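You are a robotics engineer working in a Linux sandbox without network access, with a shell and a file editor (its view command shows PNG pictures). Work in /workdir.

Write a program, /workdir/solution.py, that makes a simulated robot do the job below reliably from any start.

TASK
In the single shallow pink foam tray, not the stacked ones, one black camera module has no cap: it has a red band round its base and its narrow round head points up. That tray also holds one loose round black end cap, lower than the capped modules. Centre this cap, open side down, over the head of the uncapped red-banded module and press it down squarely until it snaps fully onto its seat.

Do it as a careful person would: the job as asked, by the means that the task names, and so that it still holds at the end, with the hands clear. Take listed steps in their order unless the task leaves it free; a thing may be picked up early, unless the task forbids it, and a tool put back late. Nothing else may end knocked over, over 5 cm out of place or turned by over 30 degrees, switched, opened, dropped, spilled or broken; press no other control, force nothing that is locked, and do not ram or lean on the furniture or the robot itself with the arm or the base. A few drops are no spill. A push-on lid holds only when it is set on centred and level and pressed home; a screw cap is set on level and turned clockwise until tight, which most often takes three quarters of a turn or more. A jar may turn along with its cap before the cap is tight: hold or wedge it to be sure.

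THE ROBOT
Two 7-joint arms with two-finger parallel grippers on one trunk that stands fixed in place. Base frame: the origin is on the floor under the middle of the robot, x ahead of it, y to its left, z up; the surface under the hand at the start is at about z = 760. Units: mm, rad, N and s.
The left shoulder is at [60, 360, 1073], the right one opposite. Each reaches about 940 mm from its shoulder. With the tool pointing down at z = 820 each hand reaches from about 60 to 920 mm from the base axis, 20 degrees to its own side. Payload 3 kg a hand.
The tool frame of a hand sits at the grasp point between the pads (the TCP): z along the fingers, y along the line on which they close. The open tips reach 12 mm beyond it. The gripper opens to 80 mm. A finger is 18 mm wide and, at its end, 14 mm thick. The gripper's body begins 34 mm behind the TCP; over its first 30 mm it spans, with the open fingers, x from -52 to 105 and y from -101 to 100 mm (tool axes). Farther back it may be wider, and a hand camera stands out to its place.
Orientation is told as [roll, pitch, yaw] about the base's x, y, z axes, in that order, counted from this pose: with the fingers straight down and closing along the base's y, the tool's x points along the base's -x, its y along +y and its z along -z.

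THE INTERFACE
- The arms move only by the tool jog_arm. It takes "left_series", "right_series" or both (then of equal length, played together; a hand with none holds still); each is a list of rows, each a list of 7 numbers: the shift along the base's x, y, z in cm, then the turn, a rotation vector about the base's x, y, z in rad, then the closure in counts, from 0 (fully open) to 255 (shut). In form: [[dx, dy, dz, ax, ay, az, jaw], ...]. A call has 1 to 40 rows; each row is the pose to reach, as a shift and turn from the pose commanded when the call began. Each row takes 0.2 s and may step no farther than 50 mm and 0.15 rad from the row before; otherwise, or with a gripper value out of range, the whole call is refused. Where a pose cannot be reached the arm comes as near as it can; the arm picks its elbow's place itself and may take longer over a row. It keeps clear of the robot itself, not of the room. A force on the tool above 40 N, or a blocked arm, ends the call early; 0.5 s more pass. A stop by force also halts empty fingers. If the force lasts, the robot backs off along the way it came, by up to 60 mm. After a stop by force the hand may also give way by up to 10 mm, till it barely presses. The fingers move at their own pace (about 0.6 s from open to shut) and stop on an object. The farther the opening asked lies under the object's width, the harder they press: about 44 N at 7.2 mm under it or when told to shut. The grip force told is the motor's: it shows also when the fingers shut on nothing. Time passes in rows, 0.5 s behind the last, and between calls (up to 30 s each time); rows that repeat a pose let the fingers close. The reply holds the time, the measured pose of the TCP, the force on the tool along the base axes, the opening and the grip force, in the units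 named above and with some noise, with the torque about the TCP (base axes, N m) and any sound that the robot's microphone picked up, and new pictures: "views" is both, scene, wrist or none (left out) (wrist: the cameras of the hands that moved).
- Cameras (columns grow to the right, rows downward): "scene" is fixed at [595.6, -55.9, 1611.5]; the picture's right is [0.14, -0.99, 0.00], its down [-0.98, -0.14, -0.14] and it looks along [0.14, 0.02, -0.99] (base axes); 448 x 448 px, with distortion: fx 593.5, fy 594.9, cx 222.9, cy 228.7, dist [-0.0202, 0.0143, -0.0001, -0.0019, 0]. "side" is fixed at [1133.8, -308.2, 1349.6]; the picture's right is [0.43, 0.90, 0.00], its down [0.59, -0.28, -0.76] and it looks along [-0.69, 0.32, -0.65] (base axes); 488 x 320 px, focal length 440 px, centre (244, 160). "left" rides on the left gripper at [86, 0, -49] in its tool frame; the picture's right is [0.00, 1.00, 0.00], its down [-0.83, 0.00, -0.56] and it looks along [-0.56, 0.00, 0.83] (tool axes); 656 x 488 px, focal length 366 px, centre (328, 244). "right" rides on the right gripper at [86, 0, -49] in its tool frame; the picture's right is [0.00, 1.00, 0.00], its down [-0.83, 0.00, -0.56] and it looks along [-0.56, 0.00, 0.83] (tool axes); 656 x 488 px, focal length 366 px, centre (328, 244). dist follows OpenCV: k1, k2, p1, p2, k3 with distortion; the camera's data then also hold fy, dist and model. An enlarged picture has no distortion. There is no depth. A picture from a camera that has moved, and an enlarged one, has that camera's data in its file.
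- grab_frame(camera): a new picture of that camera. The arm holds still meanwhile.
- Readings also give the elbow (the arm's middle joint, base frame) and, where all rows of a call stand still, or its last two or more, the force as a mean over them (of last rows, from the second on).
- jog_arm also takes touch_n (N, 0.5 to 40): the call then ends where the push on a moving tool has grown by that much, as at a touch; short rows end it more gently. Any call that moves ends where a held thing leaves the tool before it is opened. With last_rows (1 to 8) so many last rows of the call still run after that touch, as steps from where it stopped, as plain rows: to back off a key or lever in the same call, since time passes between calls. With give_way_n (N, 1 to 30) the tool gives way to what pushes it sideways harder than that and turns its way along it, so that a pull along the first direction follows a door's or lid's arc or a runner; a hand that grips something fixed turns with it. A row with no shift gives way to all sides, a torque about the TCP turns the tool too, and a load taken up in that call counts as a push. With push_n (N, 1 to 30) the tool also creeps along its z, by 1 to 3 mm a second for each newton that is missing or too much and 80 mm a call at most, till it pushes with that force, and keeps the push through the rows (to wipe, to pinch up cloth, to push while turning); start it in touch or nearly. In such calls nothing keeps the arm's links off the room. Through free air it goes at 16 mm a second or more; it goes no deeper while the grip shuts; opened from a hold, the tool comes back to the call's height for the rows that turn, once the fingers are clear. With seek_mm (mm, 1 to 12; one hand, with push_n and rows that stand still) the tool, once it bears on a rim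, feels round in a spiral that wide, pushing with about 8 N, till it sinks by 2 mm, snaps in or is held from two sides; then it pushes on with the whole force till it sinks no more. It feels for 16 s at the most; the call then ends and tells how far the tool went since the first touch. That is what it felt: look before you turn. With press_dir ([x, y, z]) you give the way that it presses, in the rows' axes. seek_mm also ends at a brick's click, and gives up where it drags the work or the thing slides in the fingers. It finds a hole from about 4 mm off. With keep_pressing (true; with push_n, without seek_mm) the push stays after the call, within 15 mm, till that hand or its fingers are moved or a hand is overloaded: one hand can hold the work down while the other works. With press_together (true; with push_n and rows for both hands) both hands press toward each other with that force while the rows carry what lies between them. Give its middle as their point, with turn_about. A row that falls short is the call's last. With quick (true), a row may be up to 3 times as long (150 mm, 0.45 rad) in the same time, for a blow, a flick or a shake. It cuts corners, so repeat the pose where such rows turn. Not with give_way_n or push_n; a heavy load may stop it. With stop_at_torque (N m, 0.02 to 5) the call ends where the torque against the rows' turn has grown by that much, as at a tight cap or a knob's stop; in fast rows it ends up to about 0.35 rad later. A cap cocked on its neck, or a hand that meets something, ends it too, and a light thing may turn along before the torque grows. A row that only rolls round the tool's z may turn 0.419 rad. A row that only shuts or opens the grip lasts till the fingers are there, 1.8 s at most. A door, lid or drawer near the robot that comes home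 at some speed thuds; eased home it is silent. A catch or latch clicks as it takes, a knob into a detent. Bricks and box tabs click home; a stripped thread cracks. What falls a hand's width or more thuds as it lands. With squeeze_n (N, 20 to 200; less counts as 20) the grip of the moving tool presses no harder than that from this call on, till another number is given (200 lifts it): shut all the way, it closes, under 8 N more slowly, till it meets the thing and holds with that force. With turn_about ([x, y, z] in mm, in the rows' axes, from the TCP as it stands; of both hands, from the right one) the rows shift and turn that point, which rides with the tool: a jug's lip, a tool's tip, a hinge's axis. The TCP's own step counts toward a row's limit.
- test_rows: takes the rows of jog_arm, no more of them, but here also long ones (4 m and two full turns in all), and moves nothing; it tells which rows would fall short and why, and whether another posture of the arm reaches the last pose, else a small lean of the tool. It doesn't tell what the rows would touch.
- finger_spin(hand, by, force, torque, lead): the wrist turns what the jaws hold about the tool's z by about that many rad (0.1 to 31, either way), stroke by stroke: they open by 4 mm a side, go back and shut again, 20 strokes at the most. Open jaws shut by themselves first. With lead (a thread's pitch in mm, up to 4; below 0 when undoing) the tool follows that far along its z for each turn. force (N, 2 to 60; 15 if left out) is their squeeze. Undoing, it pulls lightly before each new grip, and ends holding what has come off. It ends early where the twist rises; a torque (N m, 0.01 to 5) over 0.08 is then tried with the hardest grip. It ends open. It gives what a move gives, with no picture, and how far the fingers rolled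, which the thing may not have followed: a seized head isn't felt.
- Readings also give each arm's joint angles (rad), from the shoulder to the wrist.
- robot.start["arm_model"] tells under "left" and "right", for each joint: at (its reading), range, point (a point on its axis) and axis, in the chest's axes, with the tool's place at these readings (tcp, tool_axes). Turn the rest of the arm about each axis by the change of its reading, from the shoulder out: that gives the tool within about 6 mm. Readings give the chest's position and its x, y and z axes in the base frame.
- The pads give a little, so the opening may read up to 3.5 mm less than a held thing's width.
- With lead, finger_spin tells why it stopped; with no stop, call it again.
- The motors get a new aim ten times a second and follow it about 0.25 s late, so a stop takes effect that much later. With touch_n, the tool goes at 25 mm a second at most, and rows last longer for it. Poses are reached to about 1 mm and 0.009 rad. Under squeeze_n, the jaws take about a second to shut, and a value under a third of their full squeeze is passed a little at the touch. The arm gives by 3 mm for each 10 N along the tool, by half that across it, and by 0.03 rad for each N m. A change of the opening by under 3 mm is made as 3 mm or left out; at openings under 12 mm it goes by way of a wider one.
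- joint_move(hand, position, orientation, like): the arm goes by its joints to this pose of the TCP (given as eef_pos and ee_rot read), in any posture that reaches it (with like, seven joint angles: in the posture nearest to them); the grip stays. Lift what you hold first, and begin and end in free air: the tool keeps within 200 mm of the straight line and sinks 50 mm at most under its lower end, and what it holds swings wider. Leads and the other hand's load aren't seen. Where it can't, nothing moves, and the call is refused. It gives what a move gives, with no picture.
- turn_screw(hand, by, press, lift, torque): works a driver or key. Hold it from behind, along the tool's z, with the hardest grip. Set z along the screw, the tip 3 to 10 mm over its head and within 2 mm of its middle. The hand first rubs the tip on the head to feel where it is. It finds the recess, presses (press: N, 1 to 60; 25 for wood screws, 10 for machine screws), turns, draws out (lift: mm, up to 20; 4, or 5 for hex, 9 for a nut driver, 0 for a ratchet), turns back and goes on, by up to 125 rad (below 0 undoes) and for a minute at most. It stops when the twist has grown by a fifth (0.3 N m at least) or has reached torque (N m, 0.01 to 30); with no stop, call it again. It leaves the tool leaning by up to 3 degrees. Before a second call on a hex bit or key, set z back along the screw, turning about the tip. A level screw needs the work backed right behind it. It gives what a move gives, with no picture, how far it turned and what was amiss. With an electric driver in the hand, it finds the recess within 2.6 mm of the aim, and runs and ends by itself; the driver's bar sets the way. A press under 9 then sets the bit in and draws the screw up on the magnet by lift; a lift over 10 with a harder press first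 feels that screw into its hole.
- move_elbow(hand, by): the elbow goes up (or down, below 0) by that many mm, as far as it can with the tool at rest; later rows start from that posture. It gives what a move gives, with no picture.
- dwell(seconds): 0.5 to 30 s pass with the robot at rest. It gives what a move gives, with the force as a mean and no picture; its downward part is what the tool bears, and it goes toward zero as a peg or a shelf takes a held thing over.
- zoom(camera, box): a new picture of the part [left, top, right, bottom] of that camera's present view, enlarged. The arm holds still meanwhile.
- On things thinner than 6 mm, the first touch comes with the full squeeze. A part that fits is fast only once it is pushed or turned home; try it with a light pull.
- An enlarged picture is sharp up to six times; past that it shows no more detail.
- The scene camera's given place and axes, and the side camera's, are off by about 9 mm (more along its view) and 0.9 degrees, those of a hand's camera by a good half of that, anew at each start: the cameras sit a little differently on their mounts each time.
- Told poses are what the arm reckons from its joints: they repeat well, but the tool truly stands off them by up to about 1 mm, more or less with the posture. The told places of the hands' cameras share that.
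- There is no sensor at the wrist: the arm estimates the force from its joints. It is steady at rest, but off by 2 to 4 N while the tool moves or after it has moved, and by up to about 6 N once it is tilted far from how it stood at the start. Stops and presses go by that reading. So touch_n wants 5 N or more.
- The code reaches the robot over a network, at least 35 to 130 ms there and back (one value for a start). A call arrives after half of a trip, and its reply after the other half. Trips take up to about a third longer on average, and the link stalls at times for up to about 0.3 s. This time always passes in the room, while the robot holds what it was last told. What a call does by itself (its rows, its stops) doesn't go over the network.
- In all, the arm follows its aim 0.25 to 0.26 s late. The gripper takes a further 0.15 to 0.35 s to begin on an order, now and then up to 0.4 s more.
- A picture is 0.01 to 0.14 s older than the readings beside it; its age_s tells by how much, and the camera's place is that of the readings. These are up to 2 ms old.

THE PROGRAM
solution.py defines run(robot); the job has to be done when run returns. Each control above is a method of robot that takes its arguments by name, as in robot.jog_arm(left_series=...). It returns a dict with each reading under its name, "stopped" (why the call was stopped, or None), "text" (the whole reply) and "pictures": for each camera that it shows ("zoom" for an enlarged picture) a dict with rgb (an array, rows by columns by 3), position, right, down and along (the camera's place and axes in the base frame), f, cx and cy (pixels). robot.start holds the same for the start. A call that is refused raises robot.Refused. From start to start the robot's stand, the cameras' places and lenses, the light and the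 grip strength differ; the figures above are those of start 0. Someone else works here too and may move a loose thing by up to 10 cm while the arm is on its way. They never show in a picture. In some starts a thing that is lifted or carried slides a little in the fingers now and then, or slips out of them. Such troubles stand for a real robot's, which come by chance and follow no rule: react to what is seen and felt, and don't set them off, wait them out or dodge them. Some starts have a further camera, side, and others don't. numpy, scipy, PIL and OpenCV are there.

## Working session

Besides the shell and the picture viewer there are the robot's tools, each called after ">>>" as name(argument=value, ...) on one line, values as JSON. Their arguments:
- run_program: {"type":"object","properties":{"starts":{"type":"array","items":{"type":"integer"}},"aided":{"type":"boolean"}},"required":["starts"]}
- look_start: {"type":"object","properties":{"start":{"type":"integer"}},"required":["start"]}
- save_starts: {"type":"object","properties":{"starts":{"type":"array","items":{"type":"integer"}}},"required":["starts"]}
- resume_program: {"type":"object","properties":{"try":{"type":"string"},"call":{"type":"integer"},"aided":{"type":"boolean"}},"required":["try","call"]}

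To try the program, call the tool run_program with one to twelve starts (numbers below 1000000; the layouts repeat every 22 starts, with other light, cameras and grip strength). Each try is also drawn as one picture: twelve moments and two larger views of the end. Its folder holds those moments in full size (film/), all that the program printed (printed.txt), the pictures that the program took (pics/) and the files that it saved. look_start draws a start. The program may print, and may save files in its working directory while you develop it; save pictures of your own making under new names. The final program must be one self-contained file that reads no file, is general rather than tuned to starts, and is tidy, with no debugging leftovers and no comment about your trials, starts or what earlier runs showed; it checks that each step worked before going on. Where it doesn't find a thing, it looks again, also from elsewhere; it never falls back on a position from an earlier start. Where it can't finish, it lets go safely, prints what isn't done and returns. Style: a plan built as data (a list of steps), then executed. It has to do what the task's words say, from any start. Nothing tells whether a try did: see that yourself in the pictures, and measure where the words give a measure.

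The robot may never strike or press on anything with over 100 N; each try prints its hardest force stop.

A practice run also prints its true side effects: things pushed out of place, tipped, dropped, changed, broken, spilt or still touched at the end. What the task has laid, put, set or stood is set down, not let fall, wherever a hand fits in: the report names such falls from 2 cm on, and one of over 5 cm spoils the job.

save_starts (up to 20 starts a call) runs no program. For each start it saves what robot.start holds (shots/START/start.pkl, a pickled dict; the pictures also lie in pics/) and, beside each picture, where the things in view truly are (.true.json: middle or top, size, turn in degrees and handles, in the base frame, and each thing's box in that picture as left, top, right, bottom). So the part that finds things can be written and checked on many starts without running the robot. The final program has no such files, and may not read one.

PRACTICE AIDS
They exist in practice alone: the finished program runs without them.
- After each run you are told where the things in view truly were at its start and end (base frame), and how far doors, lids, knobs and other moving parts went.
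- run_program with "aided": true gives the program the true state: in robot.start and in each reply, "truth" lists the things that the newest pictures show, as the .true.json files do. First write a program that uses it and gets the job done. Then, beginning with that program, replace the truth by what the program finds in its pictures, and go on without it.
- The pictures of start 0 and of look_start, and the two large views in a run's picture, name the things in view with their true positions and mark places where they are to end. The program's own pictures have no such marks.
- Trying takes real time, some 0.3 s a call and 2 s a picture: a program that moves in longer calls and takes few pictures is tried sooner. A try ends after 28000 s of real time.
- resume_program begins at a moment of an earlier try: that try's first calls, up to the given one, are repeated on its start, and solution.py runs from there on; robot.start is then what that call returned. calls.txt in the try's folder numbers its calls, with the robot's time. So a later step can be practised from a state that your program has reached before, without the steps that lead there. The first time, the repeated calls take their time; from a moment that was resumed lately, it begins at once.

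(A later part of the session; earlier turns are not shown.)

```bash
        fits += [fit_part(view, CAP, guess, across, deep, axis=unit(UP + slant * ahead(heading)))
                 for slant in (0.17, 0.38) for heading in np.arange(6) * np.pi / 3]
    return max(fits, key=lambda fit: fit.quality)


def band_share(view, foot):
    """How much of the side that faces the camera is a deeper red than the foam around it."""
    facing = np.arctan2(*(view.position - foot)[1::-1])
    band = foot + 12.67 * ahead(facing + np.linspace(-0.8, 0.8, 25)) + np.linspace(2, 6, 5)[:, None, None] * UP
    around = foot + 17 * ahead(facing + np.linspace(-1.6, 1.6, 25))
    red, green = (view.rgb[..., k].astype(np.float32) + 8 for k in (0, 1))
    paleness = np.nanmedian(view.sample(green / red, around, 0.5))
    redness = np.nanmedian(view.sample(view.redness, around, 80))
    return np.mean((view.sample(green / red, band, 1) < 0.7 * paleness)
                   & (view.sample(view.redness, band, 0) > 0.55 * redness))


# -------------------------------------------------------------------------------- robot

class Arm:
    """Moves of one arm. A turn is counted from the fingers-down pose, as the robot tells it."""

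    def __init__(self, robot, side):
        self.robot, self.side, self.reply, self.jaw = robot, side, robot.start, 0.0
        self.inward = 1 if side == "right" else -1
        model = robot.start["arm_model"][side]
        shoulder, elbow, wrist = (np.array(model["point"][k]) for k in (1, 3, 4))
        self.shoulder = shoulder + robot.start["chest position"]
        self.span = np.linalg.norm(elbow - shoulder) + np.linalg.norm(wrist - elbow)
        wrist = np.array(model["tool_axes"]) @ (wrist - model["tcp"])
        self.wrist_back, self.wrist_aside = -wrist[2], np.hypot(*wrist[:2])

    def read(self, name):
        return np.array(self.reply[f"{self.side}_{name}"], float)

    @property
    def position(self):
        return self.read("eef_pos")

    @property
    def turn(self):
        return Rotation.from_euler("xyz", self.read("ee_rot"))

    def bearing(self, point):
        return np.arctan2(*(point - self.shoulder)[1::-1])

    def reaches(self, position, turn):
        axis = (turn * TOOL_DOWN).apply(UP)
        flange = position - self.wrist_back * axis - self.shoulder
        stretch = np.hypot(flange @ axis, np.linalg.norm(np.cross(flange, axis)) - self.wrist_aside)
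        return stretch < self.span - 7

    def angles(self, turn):
        """Roll, pitch and yaw, the yaw counted the way round that the wrist can go."""
        roll, pitch, yaw = turn.as_euler("xyz")
        return np.array([roll, pitch, self.inward * ((self.inward * yaw + 1.2) % (2 * np.pi) - 1.2)])

    def jog(self, shifts, turns=None, **options):
        turns = np.zeros((len(shifts), 3)) if turns is None else turns
        rows = [[*map(float, np.r_[shift, 0, 0, 0] / 10 + np.r_[0, 0, 0, turn]), float(self.jaw)]
                for shift, turn in zip(shifts, turns)]
        self.reply = self.robot.jog_arm(**{f"{self.side}_series": rows}, **options)
        return self.reply

    def move(self, position, turn=None, step=35.0):
        """Through free air, in a straight line; without a turn the hand keeps its own."""
        first = self.angles(self.turn)
        last = first if turn is None else self.angles(turn)
        shift = position - self.position
        count = int(np.ceil(max(np.linalg.norm(shift) / step, np.linalg.norm(last - first) / 0.12, 1)))
        if count > 22:
            self.move(self.position + shift / 2, Rotation.from_euler("xyz", (first + last) / 2), step)
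            return self.move(position, turn, step)
        parts = np.minimum(np.arange(1, count + 3) / count, 1)[:, None]
        turns = Rotation.from_euler("xyz", first + parts * (last - first)) * self.turn.inv()
        if self.jog(parts * shift, turns.as_rotvec())["stopped"]:
            raise Setback(f"a move was stopped ({self.reply['stopped']})")
        if np.linalg.norm(self.position - position) > 5:
            raise Setback("the arm fell short of its aim")

    def hop(self, shift):
        """A fine move. The arm ignores tiny steps, so it rises a little and comes down anew."""
        top = np.r_[shift[:2], max(shift[2], 0) + 4]
        if self.jog([top * UP, top, top, (top + shift) / 2, shift, shift])["stopped"]:
            raise Setback(f"a move was stopped ({self.reply['stopped']})")

    def feel_down(self, depth, force=6):
        """Straight down and slowly; tells whether a touch ended it."""
        parts = np.linspace(0, 1, min(int(np.ceil(depth)), 40) + 1)[1:, None]
        return self.jog(-depth * parts * UP, touch_n=force)["stopped"] is not None

    def set_opening(self, width):
        self.jaw = 255 * (1 - width / 80)
        self.jog(np.zeros((5, 3)))

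    @property
    def holds(self):
        return self.jaw == 255 and self.read("grip_width") > 8


class HandCamera:
    """An arm's camera, with a mount that is calibrated from sightings of parts at rest."""

    def __init__(self, arm):
        self.arm, self.mount, self.sightings, self.places = arm, np.zeros(6), [], []
        picture = arm.robot.start["pictures"][arm.side]
        position, axes = told_place(picture)
        self.offset = arm.turn.inv().apply(position - arm.position)
        self.axes = arm.turn.inv().as_matrix() @ axes
        self.f, self.centre = picture["f"], np.array([picture["cx"], picture["cy"]])
        self.size = np.array(picture["rgb"].shape[1::-1])

    def place(self):
        turn = self.arm.turn
        return mounted((self.arm.position + turn.apply(self.offset), turn.as_matrix() @ self.axes), self.mount)

    def whole(self):
        return View(self.arm.robot.grab_frame(camera=self.arm.side)["pictures"][self.arm.side], self.mount)

    def close_up(self, feet, margin):
        """An enlarged picture of the parts that stand on these feet."""
        position, axes = self.place()
        local = (np.atleast_2d(feet) + 7 * UP - position) @ axes
        scale = self.f / np.maximum(local[:, 2:], 1.0)
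        pixels = self.centre + scale * local[:, :2]
        low, high = (pixels - margin * scale).min(axis=0), (pixels + margin * scale).max(axis=0)
        half = self.size / 2 * np.clip(((high - low) / self.size).max(), 1 / 6, 1)
        middle = np.clip((low + high) / 2, half, self.size - half)
        box = [int(round(value)) for value in (*(middle - half), *(middle + half))]
        return View(self.arm.robot.zoom(camera=self.arm.side, box=box)["pictures"]["zoom"], self.mount)

    def note(self, view, foot, index=None):
        """Take a sighting into the calibration: of the place with that index, or of a new one."""
        if index is None:
            index = len(self.places)
            self.places.append(foot)
        self.sightings.append((index, view.told, view.local(foot)))
        self.calibrate()
        return index

    def calibrate(self):
        def misfit(values):
            mount, places = values[:6], values[6:].reshape(-1, 3)
            errors = [mount[:3] / 6, mount[3:] / 0.01]
            for index, told, local in self.sightings:
                position, axes = mounted(told, mount)
                error = position + axes @ local - places[index]
                errors.append(error / (0.1 + 0.0015 * np.linalg.norm(local)))
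            return np.concatenate(errors)

        values = least_squares(misfit, np.r_[self.mount, np.ravel(self.places)], loss="soft_l1",
                               f_scale=2.0, x_scale="jac").x
        self.mount, self.places = values[:6], list(values[6:].reshape(-1, 3))


# ----------------------------------------------------------------------- room for the hand

def hand_points():
    """Points on the fingers, the gripper's body and the camera, in tool axes."""
    def block(xs, ys, zs):
        return np.stack(np.meshgrid(xs, ys, zs), axis=-1).reshape(-1, 3)

    finger = OPENING / 2 + np.array([0, 8, 16])
    return np.vstack([block((-9, 0, 9), np.r_[finger, -finger], (12, 4, -4, -12, -22)),
                      block(np.linspace(-52, 32, 10), np.linspace(-101, 101, 21), (-34,)),
                      block((-52, 32), np.linspace(-101, 101, 21), (-44, -54, -64)),
                      block(np.linspace(40, 105, 7), (-24, 0, 24), (-34,))])


@dataclass(frozen=True)
class Grip:
    """The hand leans outward along the heading, with its camera on the far side."""
    heading: float
    lean: float

    @property
    def turn(self):
        return Rotation.from_euler("xyz", [0, self.lean, self.heading + np.pi])

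    def tool_at(self, foot):
        """Where the tool holds a cap with this foot, the fingertips just above the foot."""
        return foot + (12 * np.cos(self.lean) + 9 * np.sin(self.lean) + 1.5) * UP


class TrayMap:
    """How high things stand around the two parts, from a picture taken straight down."""
    CELL, HALF, MARGIN = 2.0, 320, 4.0
    HAND = hand_points()

    def __init__(self, view, cap, module):
        self.middle = (cap + module) / 2
        self.grid = level_grid(self.middle, module[2], self.HALF, self.CELL)
        foam = view.foam(self.grid + HEAD_TOP * UP)[0]
        _, labels = cv2.connectedComponents(cv2.erode(foam.astype(np.uint8), np.ones((3, 3))))
        near = labels[(apart(self.grid, module) < 40) & (labels > 0)]
        if not len(near):
            raise Setback("the tray is not to be seen around the module")
        tray = np.zeros(foam.shape, np.uint8)
        own = labels == np.bincount(near).argmax()
        cv2.fillConvexPoly(tray, cv2.convexHull(cv2.findNonZero(own.astype(np.uint8))), 1)
        self.inside = ~self.grown(tray == 0, RIM_WIDTH - self.CELL)
        self.stacks = (labels > 0) & ~self.grown(tray, 10)
        self.things = ~view.foam(self.grid + SEAT * UP)[0]
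        self.things &= (apart(self.grid, cap) > 19) & (apart(self.grid, module) > 19)
        self.update()

    def grown(self, mask, by):
        return cv2.distanceTransform((mask == 0).astype(np.uint8), cv2.DIST_L2, 5) * self.CELL <= by

    def update(self):
        self.heights = np.where(self.grown(self.things | ~self.inside, self.MARGIN), CLUTTER + 1, -np.inf)
        self.heights[self.grown(self.stacks, self.MARGIN)] = np.inf

    def add(self, view):
        """Add the things that a low picture shows ahead of the fingers."""
        foam, seen = view.foam(self.grid + SEAT * UP)
        self.things |= seen & ~foam & (view.project(self.grid + SEAT * UP)[..., 1] < 0.6 * len(view.rgb))
        self.update()

    def clear(self, points, floor, module=None):
        """Whether these points keep off everything, the module too if its foot is given."""
        cells = np.rint((points - self.middle + self.HALF)[:, :2] / self.CELL).astype(int)
        heights = self.heights[tuple(cells.clip(0, len(self.heights) - 1).T)]
        if module is not None:
            heights = np.where(apart(points, module) < 13 + self.MARGIN, np.maximum(heights, CLUTTER), heights)
        return bool(np.all(points[:, 2] - floor > heights))

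    def fits(self, grip, foot, floor, module=None):
        return self.clear(grip.tool_at(foot) + (grip.turn * TOOL_DOWN).apply(self.HAND), floor, module)


# ------------------------------------------------------------------------------ the job

class Job:
    def __init__(self, robot):
        self.robot = robot
        self.arm = self.camera = self.map = self.grip = None
        self.look_points = []
        self.index = {}          # part -> its place in the camera's calibration
        self.held = None         # foot of the held cap, in the camera's axes
        self.seat = None         # foot of the module, as last measured from close by

    @property
    def cap(self):
        return self.camera.places[self.index[CAP]]

    @property
    def module(self):
        return self.camera.places[self.index[MODULE]]

    # Finding the parts

    def choose_arm(self):
        arms = [Arm(self.robot, side) for side in ("right", "left")]
        spots = [spot for name, picture in self.robot.start["pictures"].items() if name in ("scene", "side")
                 for spot in dark_spots(View(picture), FLOOR_GUESS)
                 if min(apart(spot, arm.shoulder) for arm in arms) < 920]
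        middle = np.median(spots, axis=0) if spots else np.array([700.0, 0.0, FLOOR_GUESS])
        self.arm, idle = sorted(arms, key=lambda arm: apart(middle, arm.shoulder))
        self.camera = HandCamera(self.arm)
        sweep = [np.array([x, y * self.arm.inward, FLOOR_GUESS]) for x in (760, 560) for y in (0, -220, 120)]
        self.look_points = spots[:1] + [middle] + sweep
        idle.move(idle.position * [1, 1, 0] + max(idle.position[2], LOOK_HEIGHT) * UP)
        idle.move(idle.shoulder + [350, -20 * idle.inward, 0])

    def identify(self, view, spots):
        """From close-ups of the spots: sightings (view, fit) of the module and of the loose cap."""
        found, caps = {}, []
        for spot in spots:
            view = self.camera.close_up(spot, 24)
            cap = fit_tilted_cap(view, spot + 4 * UP, 9, 24)
            module = fit_part(view, MODULE, spot, 9, 24, cover=cap.foot if cap.good else None)
            if cap.good:
                caps.append((view, cap))
            if module.good and band_share(view, module.foot) > 0.4:
                found[MODULE] = view, module
            if MODULE in found:
                foot = found[MODULE][1].foot
                loose = [seen for seen in caps if abs(seen[1].foot[2] - foot[2]) < SEAT / 2
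                         or apart(seen[1].foot, foot) < 20]
                if loose:
                    return {**found, CAP: loose[0]}
        return found

    def find_parts(self):
        arm, camera = self.arm, self.camera
        known = [(self.cap + self.module) / 2] if self.index else []
        floor = self.module[2] if self.index else FLOOR_GUESS
        for point in known + self.look_points:
            stand = point * [1, 1, 0] + [-110, -40 * arm.inward, LOOK_HEIGHT]
            while not arm.reaches(stand, Rotation.identity()):
                stand -= 10 * ahead(arm.bearing(stand))
            self.rise(LOOK_HEIGHT - 60)
            arm.move(stand, Rotation.identity())
            view = camera.whole()
            spots = [spot for spot in dark_spots(view, floor) if apart(spot, arm.shoulder) < 950]
            found = self.identify(view, spots[:10])
            if len(found) == 2:
                self.index = {shape: camera.note(view, fit.foot) for shape, (view, fit) in found.items()}
                return
        raise Setback("the uncapped module and the loose cap were not both found")

    def sight(self, shape, across, deep):
        """Measure a part at rest anew, near where it was."""
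        foot = self.camera.places[self.index[shape]]
        view = self.camera.close_up(foot, 17 + across)
        stacked = apart(self.cap, self.module) < 20
        if shape is CAP and stacked:
            fit = fit_tilted_cap(view, foot, across, deep)
        else:
            fit = fit_part(view, shape, foot, across, deep, cover=self.cap if stacked else None)
        if fit.good:
            self.camera.note(view, fit.foot, self.index[shape])
        elif shape is CAP or not stacked:
            raise Setback(f"the {'cap' if shape is CAP else 'module'} is no longer where it was")

    def map_tray(self):
        middle = (self.cap + self.module) / 2
        grip = Grip(self.arm.bearing(middle), np.radians(30))
        self.arm.move(middle * [1, 1, 0] - 60 * ahead(grip.heading) + (LOOK_HEIGHT - 40) * UP, grip.turn)
        self.sight(CAP, 24, 20)
        self.sight(MODULE, 7, 8)
        self.map = TrayMap(self.camera.whole(), self.cap, self.module)

    # Picking the cap up

    def grip_for(self, foot, lean, on_module=False):
        """A grip with this lean that has reach and room for a cap at this foot, or None."""
        for swing in SWINGS:
            grip = Grip(self.arm.bearing(foot) + swing * self.arm.inward, lean)
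            if (self.arm.reaches(grip.tool_at(foot), grip.turn)
                    and self.map.fits(grip, foot, self.module[2], None if on_module else self.module)):
                return grip
        return None

    def grip_for_both(self, foot):
        """A grip that takes the cap from this foot and whose lean also serves at the module."""
        for lean in LEANS:
            grip = self.grip_for(foot, lean, on_module=apart(foot, self.module) < 20)
            if grip and self.grip_for(self.module + SEAT * UP, lean, on_module=True):
                return grip
        return None

    def choose_grip(self):
        any_lean = (self.grip_for(self.cap, lean) for lean in LEANS)
        self.grip = self.grip_for_both(self.cap) or next(filter(None, any_lean), None)
        if self.grip is None:
            raise Setback("the hand has no room or no reach at the cap")

    def go_over_cap(self):
        self.arm.jaw = 255 * (1 - OPENING / 80)
        above = self.grip.tool_at(self.cap) - 15 * ahead(self.grip.heading)
        self.arm.move(above + 110 * UP, self.grip.turn)
        self.sight(CAP, 5, 6)
        self.arm.move(self.grip.tool_at(self.cap) + CARRY * UP, self.grip.turn, step=25)
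        self.sight(CAP, 4, 4)

    def grasp_cap(self):
        arm = self.arm
        arm.move(self.grip.tool_at(self.cap) + 8 * UP, step=10)
        self.sight(CAP, 3, 3)
        aim = self.grip.tool_at(self.cap)
        if self.cap[2] - self.module[2] < SEAT / 2:
            if not arm.feel_down(arm.position[2] - aim[2] + 9) or abs(arm.position[2] + 1.5 - aim[2]) > 7:
                raise Setback("the fingers did not meet the tray's floor")
            aim[2] = arm.position[2] + 1.5
        arm.hop(aim - arm.position)
        position, axes = self.camera.place()
        self.held = (self.cap - position) @ axes
        arm.set_opening(0)
        if not 19 < arm.read("grip_width") < 28:
            raise Setback("the fingers did not close on the cap")

    def see_held_cap(self, also=()):
        """A close-up of the cap in the fingers (and of further feet), and the cap's fit."""
        if not self.arm.holds:
            raise Setback("the cap slipped out of the fingers")
        position, axes = self.camera.place()
        guess = position + axes @ self.held
        view = self.camera.close_up([guess, *also], 18)
        cap = fit_tilted_cap(view, guess, 6, 6)
        if not cap.good or cap.tilt > np.radians(9):
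            raise Setback("the cap sits askew in the fingers")
        self.held = view.local(cap.foot)
        return view, cap

    def lift_cap(self):
        self.arm.move(self.arm.position + (self.module[2] + CARRY - self.cap[2]) * UP, step=8)
        self.see_held_cap()

    # Setting it on

    def carry_to(self, foot, grip):
        """Bring the held cap's foot to this place, with the hand on the grip's heading."""
        position, axes = self.camera.place()
        swing = Rotation.from_rotvec((grip.turn * self.arm.turn.inv()).as_rotvec() * UP)
        lever = swing.apply(self.arm.position - position - axes @ self.held)
        self.arm.move(foot + lever, swing * self.arm.turn, step=15)

    def stand_before_module(self, back=25):
        grip = self.grip_for(self.module + SEAT * UP, self.grip.lean, on_module=True)
        if grip is None:
            raise Setback("the module is out of reach with this grip")
        self.grip = grip
        self.carry_to(self.module + CARRY * UP - back * ahead(grip.heading), grip)

    def module_near(self, guess, across):
        view = self.camera.close_up(guess, 17 + across)
        fit = fit_part(view, MODULE, guess, across, 4)
        if not fit.good or abs(fit.foot[2] - self.module[2]) > 3 or band_share(view, fit.foot) < 0.25:
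            return None
        moved = apart(fit.foot, self.module) > 1.5
        self.index[MODULE] = self.camera.note(view, fit.foot, None if moved else self.index[MODULE])
        return fit

    def look_around_for_module(self):
        views = []
        for back in (25, 100):
            self.stand_before_module(back)
            views.append(self.camera.whole())
            spots = [spot for spot in dark_spots(views[-1], self.module[2]) if apart(spot, self.module) < 130]
            if any(self.module_near(spot, 7) for spot in spots[:4]):
                return
        for view in views:
            self.map.add(view)
        raise Setback("the module is no longer where it was")

    def go_to_module(self):
        for _ in range(3):
            self.stand_before_module()
            fit = self.module_near(self.module, 4)
            if fit:
                self.seat = fit.foot
                return
            self.look_around_for_module()
        raise Setback("the module could not be measured")

    def measure_pair(self):
        """The held cap's fit, and its foot as seen from the module's."""
        view, cap = self.see_held_cap(also=[self.seat])
        module = fit_part(view, MODULE, self.seat, 3, 0, cover=cap.foot)
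        if not module.good:
            raise Setback("the module is no longer under the cap")
        self.seat = module.foot
        return cap, cap.foot - module.foot

    def centre_cap(self):
        arm, hover = self.arm, (HEAD_TOP + 1.5) * UP
        _, cap = self.see_held_cap()
        arm.hop(self.seat + hover + 3 * UP - cap.foot)
        for attempt in range(14):
            cap, offset = self.measure_pair()
            if cap.tilt > np.radians(1.5):
                level = tipped(cap.axis).inv()
                arm.move(self.seat + hover + 3 * UP + level.apply(arm.position - cap.foot), level * arm.turn, step=5)
            elif apart(offset, 0) < 0.25 + 0.02 * attempt and abs(offset[2] - hover[2]) < 1:
                return offset
            else:
                arm.hop(hover - offset)
        raise Setback("the cap could not be centred over the head")

    def set_cap_on(self):
        for _ in range(5):
            start = self.centre_cap()
            touched = self.arm.feel_down(start[2] - HEAD_TOP + 2, force=5)
            cap, offset = self.measure_pair()
            if not touched and offset[2] < HEAD_TOP - 1.3 and cap.tilt < np.radians(4):
                self.arm.feel_down(offset[2] - SEAT)
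                cap, offset = self.measure_pair()
                if offset[2] < SEAT + 3:
                    return
            self.arm.move(self.arm.position + (HEAD_TOP + 4 - offset[2]) * UP, step=3)
        raise Setback("the cap does not go over the head")

    def press_cap_home(self):
        for force in PRESS_FORCES:
            reply = self.arm.jog(np.zeros((8, 3)), push_n=force, press_dir=[0, 0, -1])
            if "snap" in str(reply.get("heard")):
                break
        self.arm.set_opening(OPENING)

    def check_seat(self):
        arm = self.arm
        arm.move(arm.position + 22 * UP, step=8)
        view = self.camera.close_up([self.seat, self.seat + SEAT * UP], 22)
        cap = fit_part(view, CAP, self.seat + SEAT * UP, 7, 5, axis=UP)
        module = fit_part(view, MODULE, cap.foot * [1, 1, 0] + self.seat * UP, 2, 0, cover=cap.foot)
        offset = cap.foot - module.foot
        print(f"cap {offset[2] - SEAT:+.2f} mm over its seat, {apart(offset, 0):.2f} mm off centre, "
              f"tilted {np.degrees(cap.tilt):.1f} degrees")
        if not (cap.good and module.good and offset[2] < SEAT + 0.8 and apart(offset, 0) < 1.5):
            raise Setback("the cap is not home")

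    # Letting go

    def rise(self, z):
        if self.arm.position[2] < z - 5:
            back = 0.3 * (z - self.arm.position[2]) * ahead(self.arm.bearing(self.arm.position))
            self.arm.move(self.arm.position + min(25, z - self.arm.position[2]) * UP, step=10)
            self.arm.move((self.arm.position - back) * [1, 1, 0] + z * UP)

    def free_spot(self):
        """The nearest foot and grip for setting the cap down, best one that leads on to the module."""
        spots = level_grid(self.arm.position, self.module[2], 150, 15.0).reshape(-1, 3)
        disc = np.vstack([radius * ahead(np.arange(12) * np.pi / 6) for radius in (0, 9, 18)])
        usable = []
        for spot in spots[np.argsort(apart(spots, self.arm.position))]:
            if apart(spot, self.module) > 55 and self.map.clear(spot + disc, spot[2]):
                grip = self.grip_for(spot, self.grip.lean)
                if grip and self.grip_for_both(spot):
                    return spot, grip
                usable += [(spot, grip)] if grip else []
        return usable[0] if usable else (self.cap, self.grip)

    def let_go(self):
        """Set a held cap down on free floor, and open the fingers."""
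        arm = self.arm
        if arm.holds:
            position, axes = self.camera.place()
            height = (position + axes @ self.held)[2] - self.module[2]
            spot, grip = self.free_spot()
            try:
                arm.move(arm.position + (CARRY - height) * UP, step=5)
                self.carry_to(spot + CARRY * UP, grip)
                self.carry_to(spot + 10 * UP, grip)
            except Setback as setback:
                print(f"while setting the cap down: {setback}")
            if arm.holds:
                arm.feel_down(CARRY + 10, force=5)
                arm.jog([UP])
        arm.set_opening(OPENING)

    def withdraw(self):
        self.rise(LOOK_HEIGHT - 60)


PLAN = [
    ("find the module and the loose cap", Job.find_parts),
    ("map the tray from above", Job.map_tray),
    ("choose a grip", Job.choose_grip),
    ("go over the cap", Job.go_over_cap),
    ("grasp the cap", Job.grasp_cap),
    ("lift the cap", Job.lift_cap),
    ("carry it to the module", Job.go_to_module),
    ("centre it and set it over the head", Job.set_cap_on),
    ("press it home and open the fingers", Job.press_cap_home),
    ("check that it is seated", Job.check_seat),
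]


def run(robot):
    job = Job(robot)
    job.choose_arm()
    for _ in range(ROUNDS):
        try:
            for name, step in PLAN:
                step(job)
        except (Setback, robot.Refused) as setback:
            print(f"could not {name}: {setback}")
            job.let_go()
        else:
            job.withdraw()
            print("done: the cap is snapped onto the red-banded module")
            return
    job.withdraw()
    print("not done: the cap is not snapped onto the red-banded module")
E
cat > dev/spy.py <<'E'


# ---- development only
import pickle, sys, time
_run = run
class Spy:
    def __init__(s, robot): s.r=robot; s.start=robot.start; s.Refused=robot.Refused; s.n=0; s.truth=None
    def __getattr__(s, name):
        def call(**kw):
            r=getattr(s.r,name)(**kw); s.n+=1; LOG.append((name,kw,r)); s.truth=r.get('truth',s.truth)
            if name=='jog_arm':
                side='right' if 'right_series' in kw else 'left'
                D(f"#{s.n} t{r['time']} {side[0]}",r[side+'_eef_pos'],r[side+'_ee_rot'],'F',r[side+'_contact_force'],'w',r[side+'_grip_width'],'q4',r[side+'_joint angles'][3],{k:v for k,v in kw.items() if 'series' not in k} or '',r.get('heard',''),(r['stopped'] or '')[:80])
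            return r
        return call
LOG=[]; DET=[]
def D(*a): DET.append(' '.join(str(x) for x in a))
_fit=fit_part; _note=HandCamera.note; _band=band_share; _pair=Job.measure_pair
def fit_part(view,shape,guess,*a,**k):
    f=_fit(view,shape,guess,*a,**k)
    if f.quality>.3: D('     fit','CAP' if shape is CAP else 'MOD',f.foot.round(2),'tilt',np.degrees(f.axis[:2]).round(1),'q',round(f.quality,2))
    return f
def band_share(view,foot):
    b=_band(view,foot); D('     band',round(b,2)); return b
def note(self,*a):
    i=_note(self,*a); D('     mount',self.mount[:3].round(1),self.mount[3:].round(4),'place',i,self.places[i].round(2)); return i
HandCamera.note=note
def truth(spy):
    T=spy.truth or []; red=[t for t in T if 'red' in t['name']]
    caps=[t for t in T if t['name']=='round cap' and (t['centre'][2]!=785 and t['centre'][2]<900 or red and apart(t['centre'],red[0]['centre'])<20)]
    return [(t['centre'],t['tilt']) for t in red+caps] or ''
def pair(self):
    cap,o=_pair(self); h=self.grip.heading
    D('   PAIR out/side/up',np.array([o@ahead(h),o@ahead(h+np.pi/2),o[2]]).round(2),'tilt',np.degrees([cap.axis@ahead(h),cap.axis@ahead(h+np.pi/2)]).round(1),'seat',self.seat.round(2),truth(self.robot)); return cap,o
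Job.measure_pair=pair
def _wrap(n,f):
    def g(job): D('STEP',n,job.grip and np.degrees([job.grip.heading,job.grip.lean]).round(0),truth(job.robot)); f(job)
    return n,g
PLAN=[_wrap(*p) for p in PLAN]
_print=print
def print(*a): D('PRINT',*a); _print(*a)
def run(robot):
    try: _run(Spy(robot))
    finally:
        open('detail.txt','w').write('\n'.join(DET)+'\n'); pickle.dump((robot.start,LOG),open('log.pkl','wb'))
E
cat > dev/t_spots.py <<'E'
import sys,pickle; sys.path.insert(0,'.')
from main import *
for s in range(20):
    d=pickle.load(open(f'shots/{s}/start.pkl','rb'))
    print(s,*[f"{c}:"+' '.join(f"({p[0]:.0f},{p[1]:.0f})" for p in dark_spots(View(d['pictures'][c]),768)) for c in ('scene','side')])
class R: start=d
a=Arm(R,'right'); print(a.shoulder,a.span,a.wrist_back,a.wrist_aside)
for lean in (0,10,14,18,22,26,30,34,38,42):
    g=Grip(0,np.radians(lean)); print(lean,max(x for x in range(700,1000) if a.reaches(g.tool_at(np.array([60+x,-360,779.])),g.turn)),end='; ')
E
python3 dev/t_spots.py
```

```text
0 scene:(794,-98) (804,-8) (792,-250) (802,-206) (760,-248) (768,-214) (972,-302) (1008,-302) (924,-302) (940,-302) (956,-302) (1050,-304) (1066,-304) side:(794,-88) (808,2) (800,-198) (662,322) (710,320) (742,318) (758,-240) (768,-206) (768,318) (632,324) (792,-242) (806,318)
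1 scene:(750,-54) (760,36) (758,-164) (750,-208) (718,-206) (724,-172) (800,-260) side:(754,-74) (764,10) (728,142) (744,142) (790,144) (836,146) (872,146) (728,-178) (760,-168)
2 scene:(798,-60) (808,26) side:(792,-54) (804,36) (780,-220) (758,-184) (790,-174)
3 scene:(808,-106) (818,-18) (816,-212) (806,-256) (782,-220) (776,-254) (846,-304) side:(794,-96) (806,-8) (828,224) (718,226) (768,-210) (798,-198)
4 scene:(758,-36) (766,54) (760,-190) (768,-144) (1062,-42) (728,-188) (734,-154) (980,116) (818,-240) side:(750,-50) (764,36) (652,250) (684,250) (752,-156) (716,-198) (728,-164) (570,360) (606,358) (622,358) (638,358) (674,358) (696,358) (722,358) (762,358) (784,358) (746,-200) (802,358)
5 scene:(804,-48) (812,42) (838,386) (928,388) (804,-200) (812,-154) (930,360) (778,-162) (772,-198) (1106,-58) (858,-248) (904,-248) (1078,-204) (1080,-186) (1134,-186) (974,-250) (1136,-166) side:(790,-40) (800,52) (902,-270) (788,-202) (850,-272) (930,-272) (796,-156) (758,-198) (950,-274) (760,-178)
6 scene:(808,-96) (818,-4) (816,-204) (806,-250) (774,-250) (782,-212) (864,-308) side:(792,-104) (806,-10) (1092,-120) (754,-266) (786,-264) (792,-222) (770,-220)
7 scene:(728,-72) (736,16) (740,-182) (730,-224) (706,-190) (700,-226) (894,-272) (988,-226) (930,-272) (986,-272) (962,-272) side:(734,-44) (746,46) (942,284) (992,282) (740,-152) (730,-198) (700,-196) (832,450) (708,-160)
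8 scene:(770,-38) (780,50) (776,-144) (768,-190) (736,-188) (744,-152) side:(784,-52) (798,40) (746,-214) (788,-168) (762,-162) (778,-216) (754,-192)
9 scene:(748,-62) (758,28) (764,368) (764,384) (802,318) (744,-220) (754,-174) (720,-182) (712,-218) (760,458) (844,318) side:(740,-46) (754,44) (742,-158) (710,-166) (730,-204) (714,-198)
10 scene:(804,-64) (814,26) (812,-176) (802,-222) (770,-220) (778,-184) (976,-272) (1084,-226) (1042,-274) (1080,-274) side:(786,-54) (798,34) (588,314) (616,314) (662,314) (688,312) (786,-166) (716,312) (748,312) (778,-212) (796,310) (812,310) (732,312) (764,312) (828,310) (872,310) (918,308) (888,310) (752,-210) (754,-174) (572,314)
11 scene:(774,-54) (784,36) (1048,280) (1064,280) (1080,280) (776,-208) (784,-162) (744,-206) (750,-172) (1096,280) (1100,378) (784,-260) (818,-256) side:(784,-54) (796,34) (678,262) (716,262) (786,-156) (778,-202) (756,-204) (762,-170)
12 scene:(784,-60) (794,30) (790,-170) (782,-214) (750,-212) (756,-178) (826,-264) (924,-268) (858,-266) (890,-266) (906,-268) side:(800,-52) (810,34) (848,258) (814,258) (736,260) (1052,260) (1068,260)
13 scene:(788,-52) (800,36) (796,-160) (762,-168) (754,-204) (786,-206) side:(796,-44) (806,48) (796,-204) (804,-156) (764,-200) (772,-166)
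14 scene:(790,-50) (800,38) (1008,94) side:(806,-40) (818,46) (1108,-46) (726,278) (812,-148) (1136,124) (772,-192) (780,-158) (802,-190) (1162,600) (1068,600) (1100,600) (974,600) (1194,600) (1002,600) (1138,-162) (1084,-182)
15 scene:(774,-56) (784,34) (782,-166) (774,-210) (742,-208) (748,-174) (832,-260) side:(788,-50) (800,38) (796,-156) (1116,112) (784,-198) (672,360) (756,-200) (762,-164) (690,360) (766,356) (1088,-58) (720,358) (746,358) (816,356) (936,588) (832,356) (848,356) (864,356) (880,356) (896,356) (950,354) (1000,354) (1028,352) (1048,352) (1092,114) (1032,220) (1084,222) (1086,352)
16 scene:(800,-74) (810,16) (772,-192) (764,-228) (804,-182) side:(790,-46) (806,42) (794,-156) (782,-202) (818,448) (762,-164) (764,-198) (836,-250) (906,-250) (856,-250) (872,-250) (950,-252)
17 scene:(780,-46) (788,44) (1082,-56) (780,-200) (788,-154) (1112,114) (754,-162) (748,-198) (824,-248) side:(786,-60) (798,34) (794,-174) (754,-220) (784,-224) (1046,-222) (760,-190)
18 scene:(784,-54) (794,36) (792,-166) (784,-210) (758,-172) (752,-208) (838,-288) side:(784,-42) (796,44) (698,270) (792,-148) (760,-160) (750,-192)
19 scene:(794,-58) (806,32) (800,-170) (788,-214) (758,-212) (766,-176) side:(790,-46) (800,42) (976,302) (708,306) (750,306) (814,304) (846,304) (798,-154) (1056,302) (764,-160) (766,188) (750,190) (756,-194) (828,190) (872,188) (716,188) (936,188) (962,188) (1078,300)
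[  60.1 -360.2 1073. ] 719.3835113765931 207.02825 88.00317556866916
0 796; 10 829; 14 841; 18 851; 22 861; 26 870; 30 877; 34 884; 38 889; 42 892; 
```

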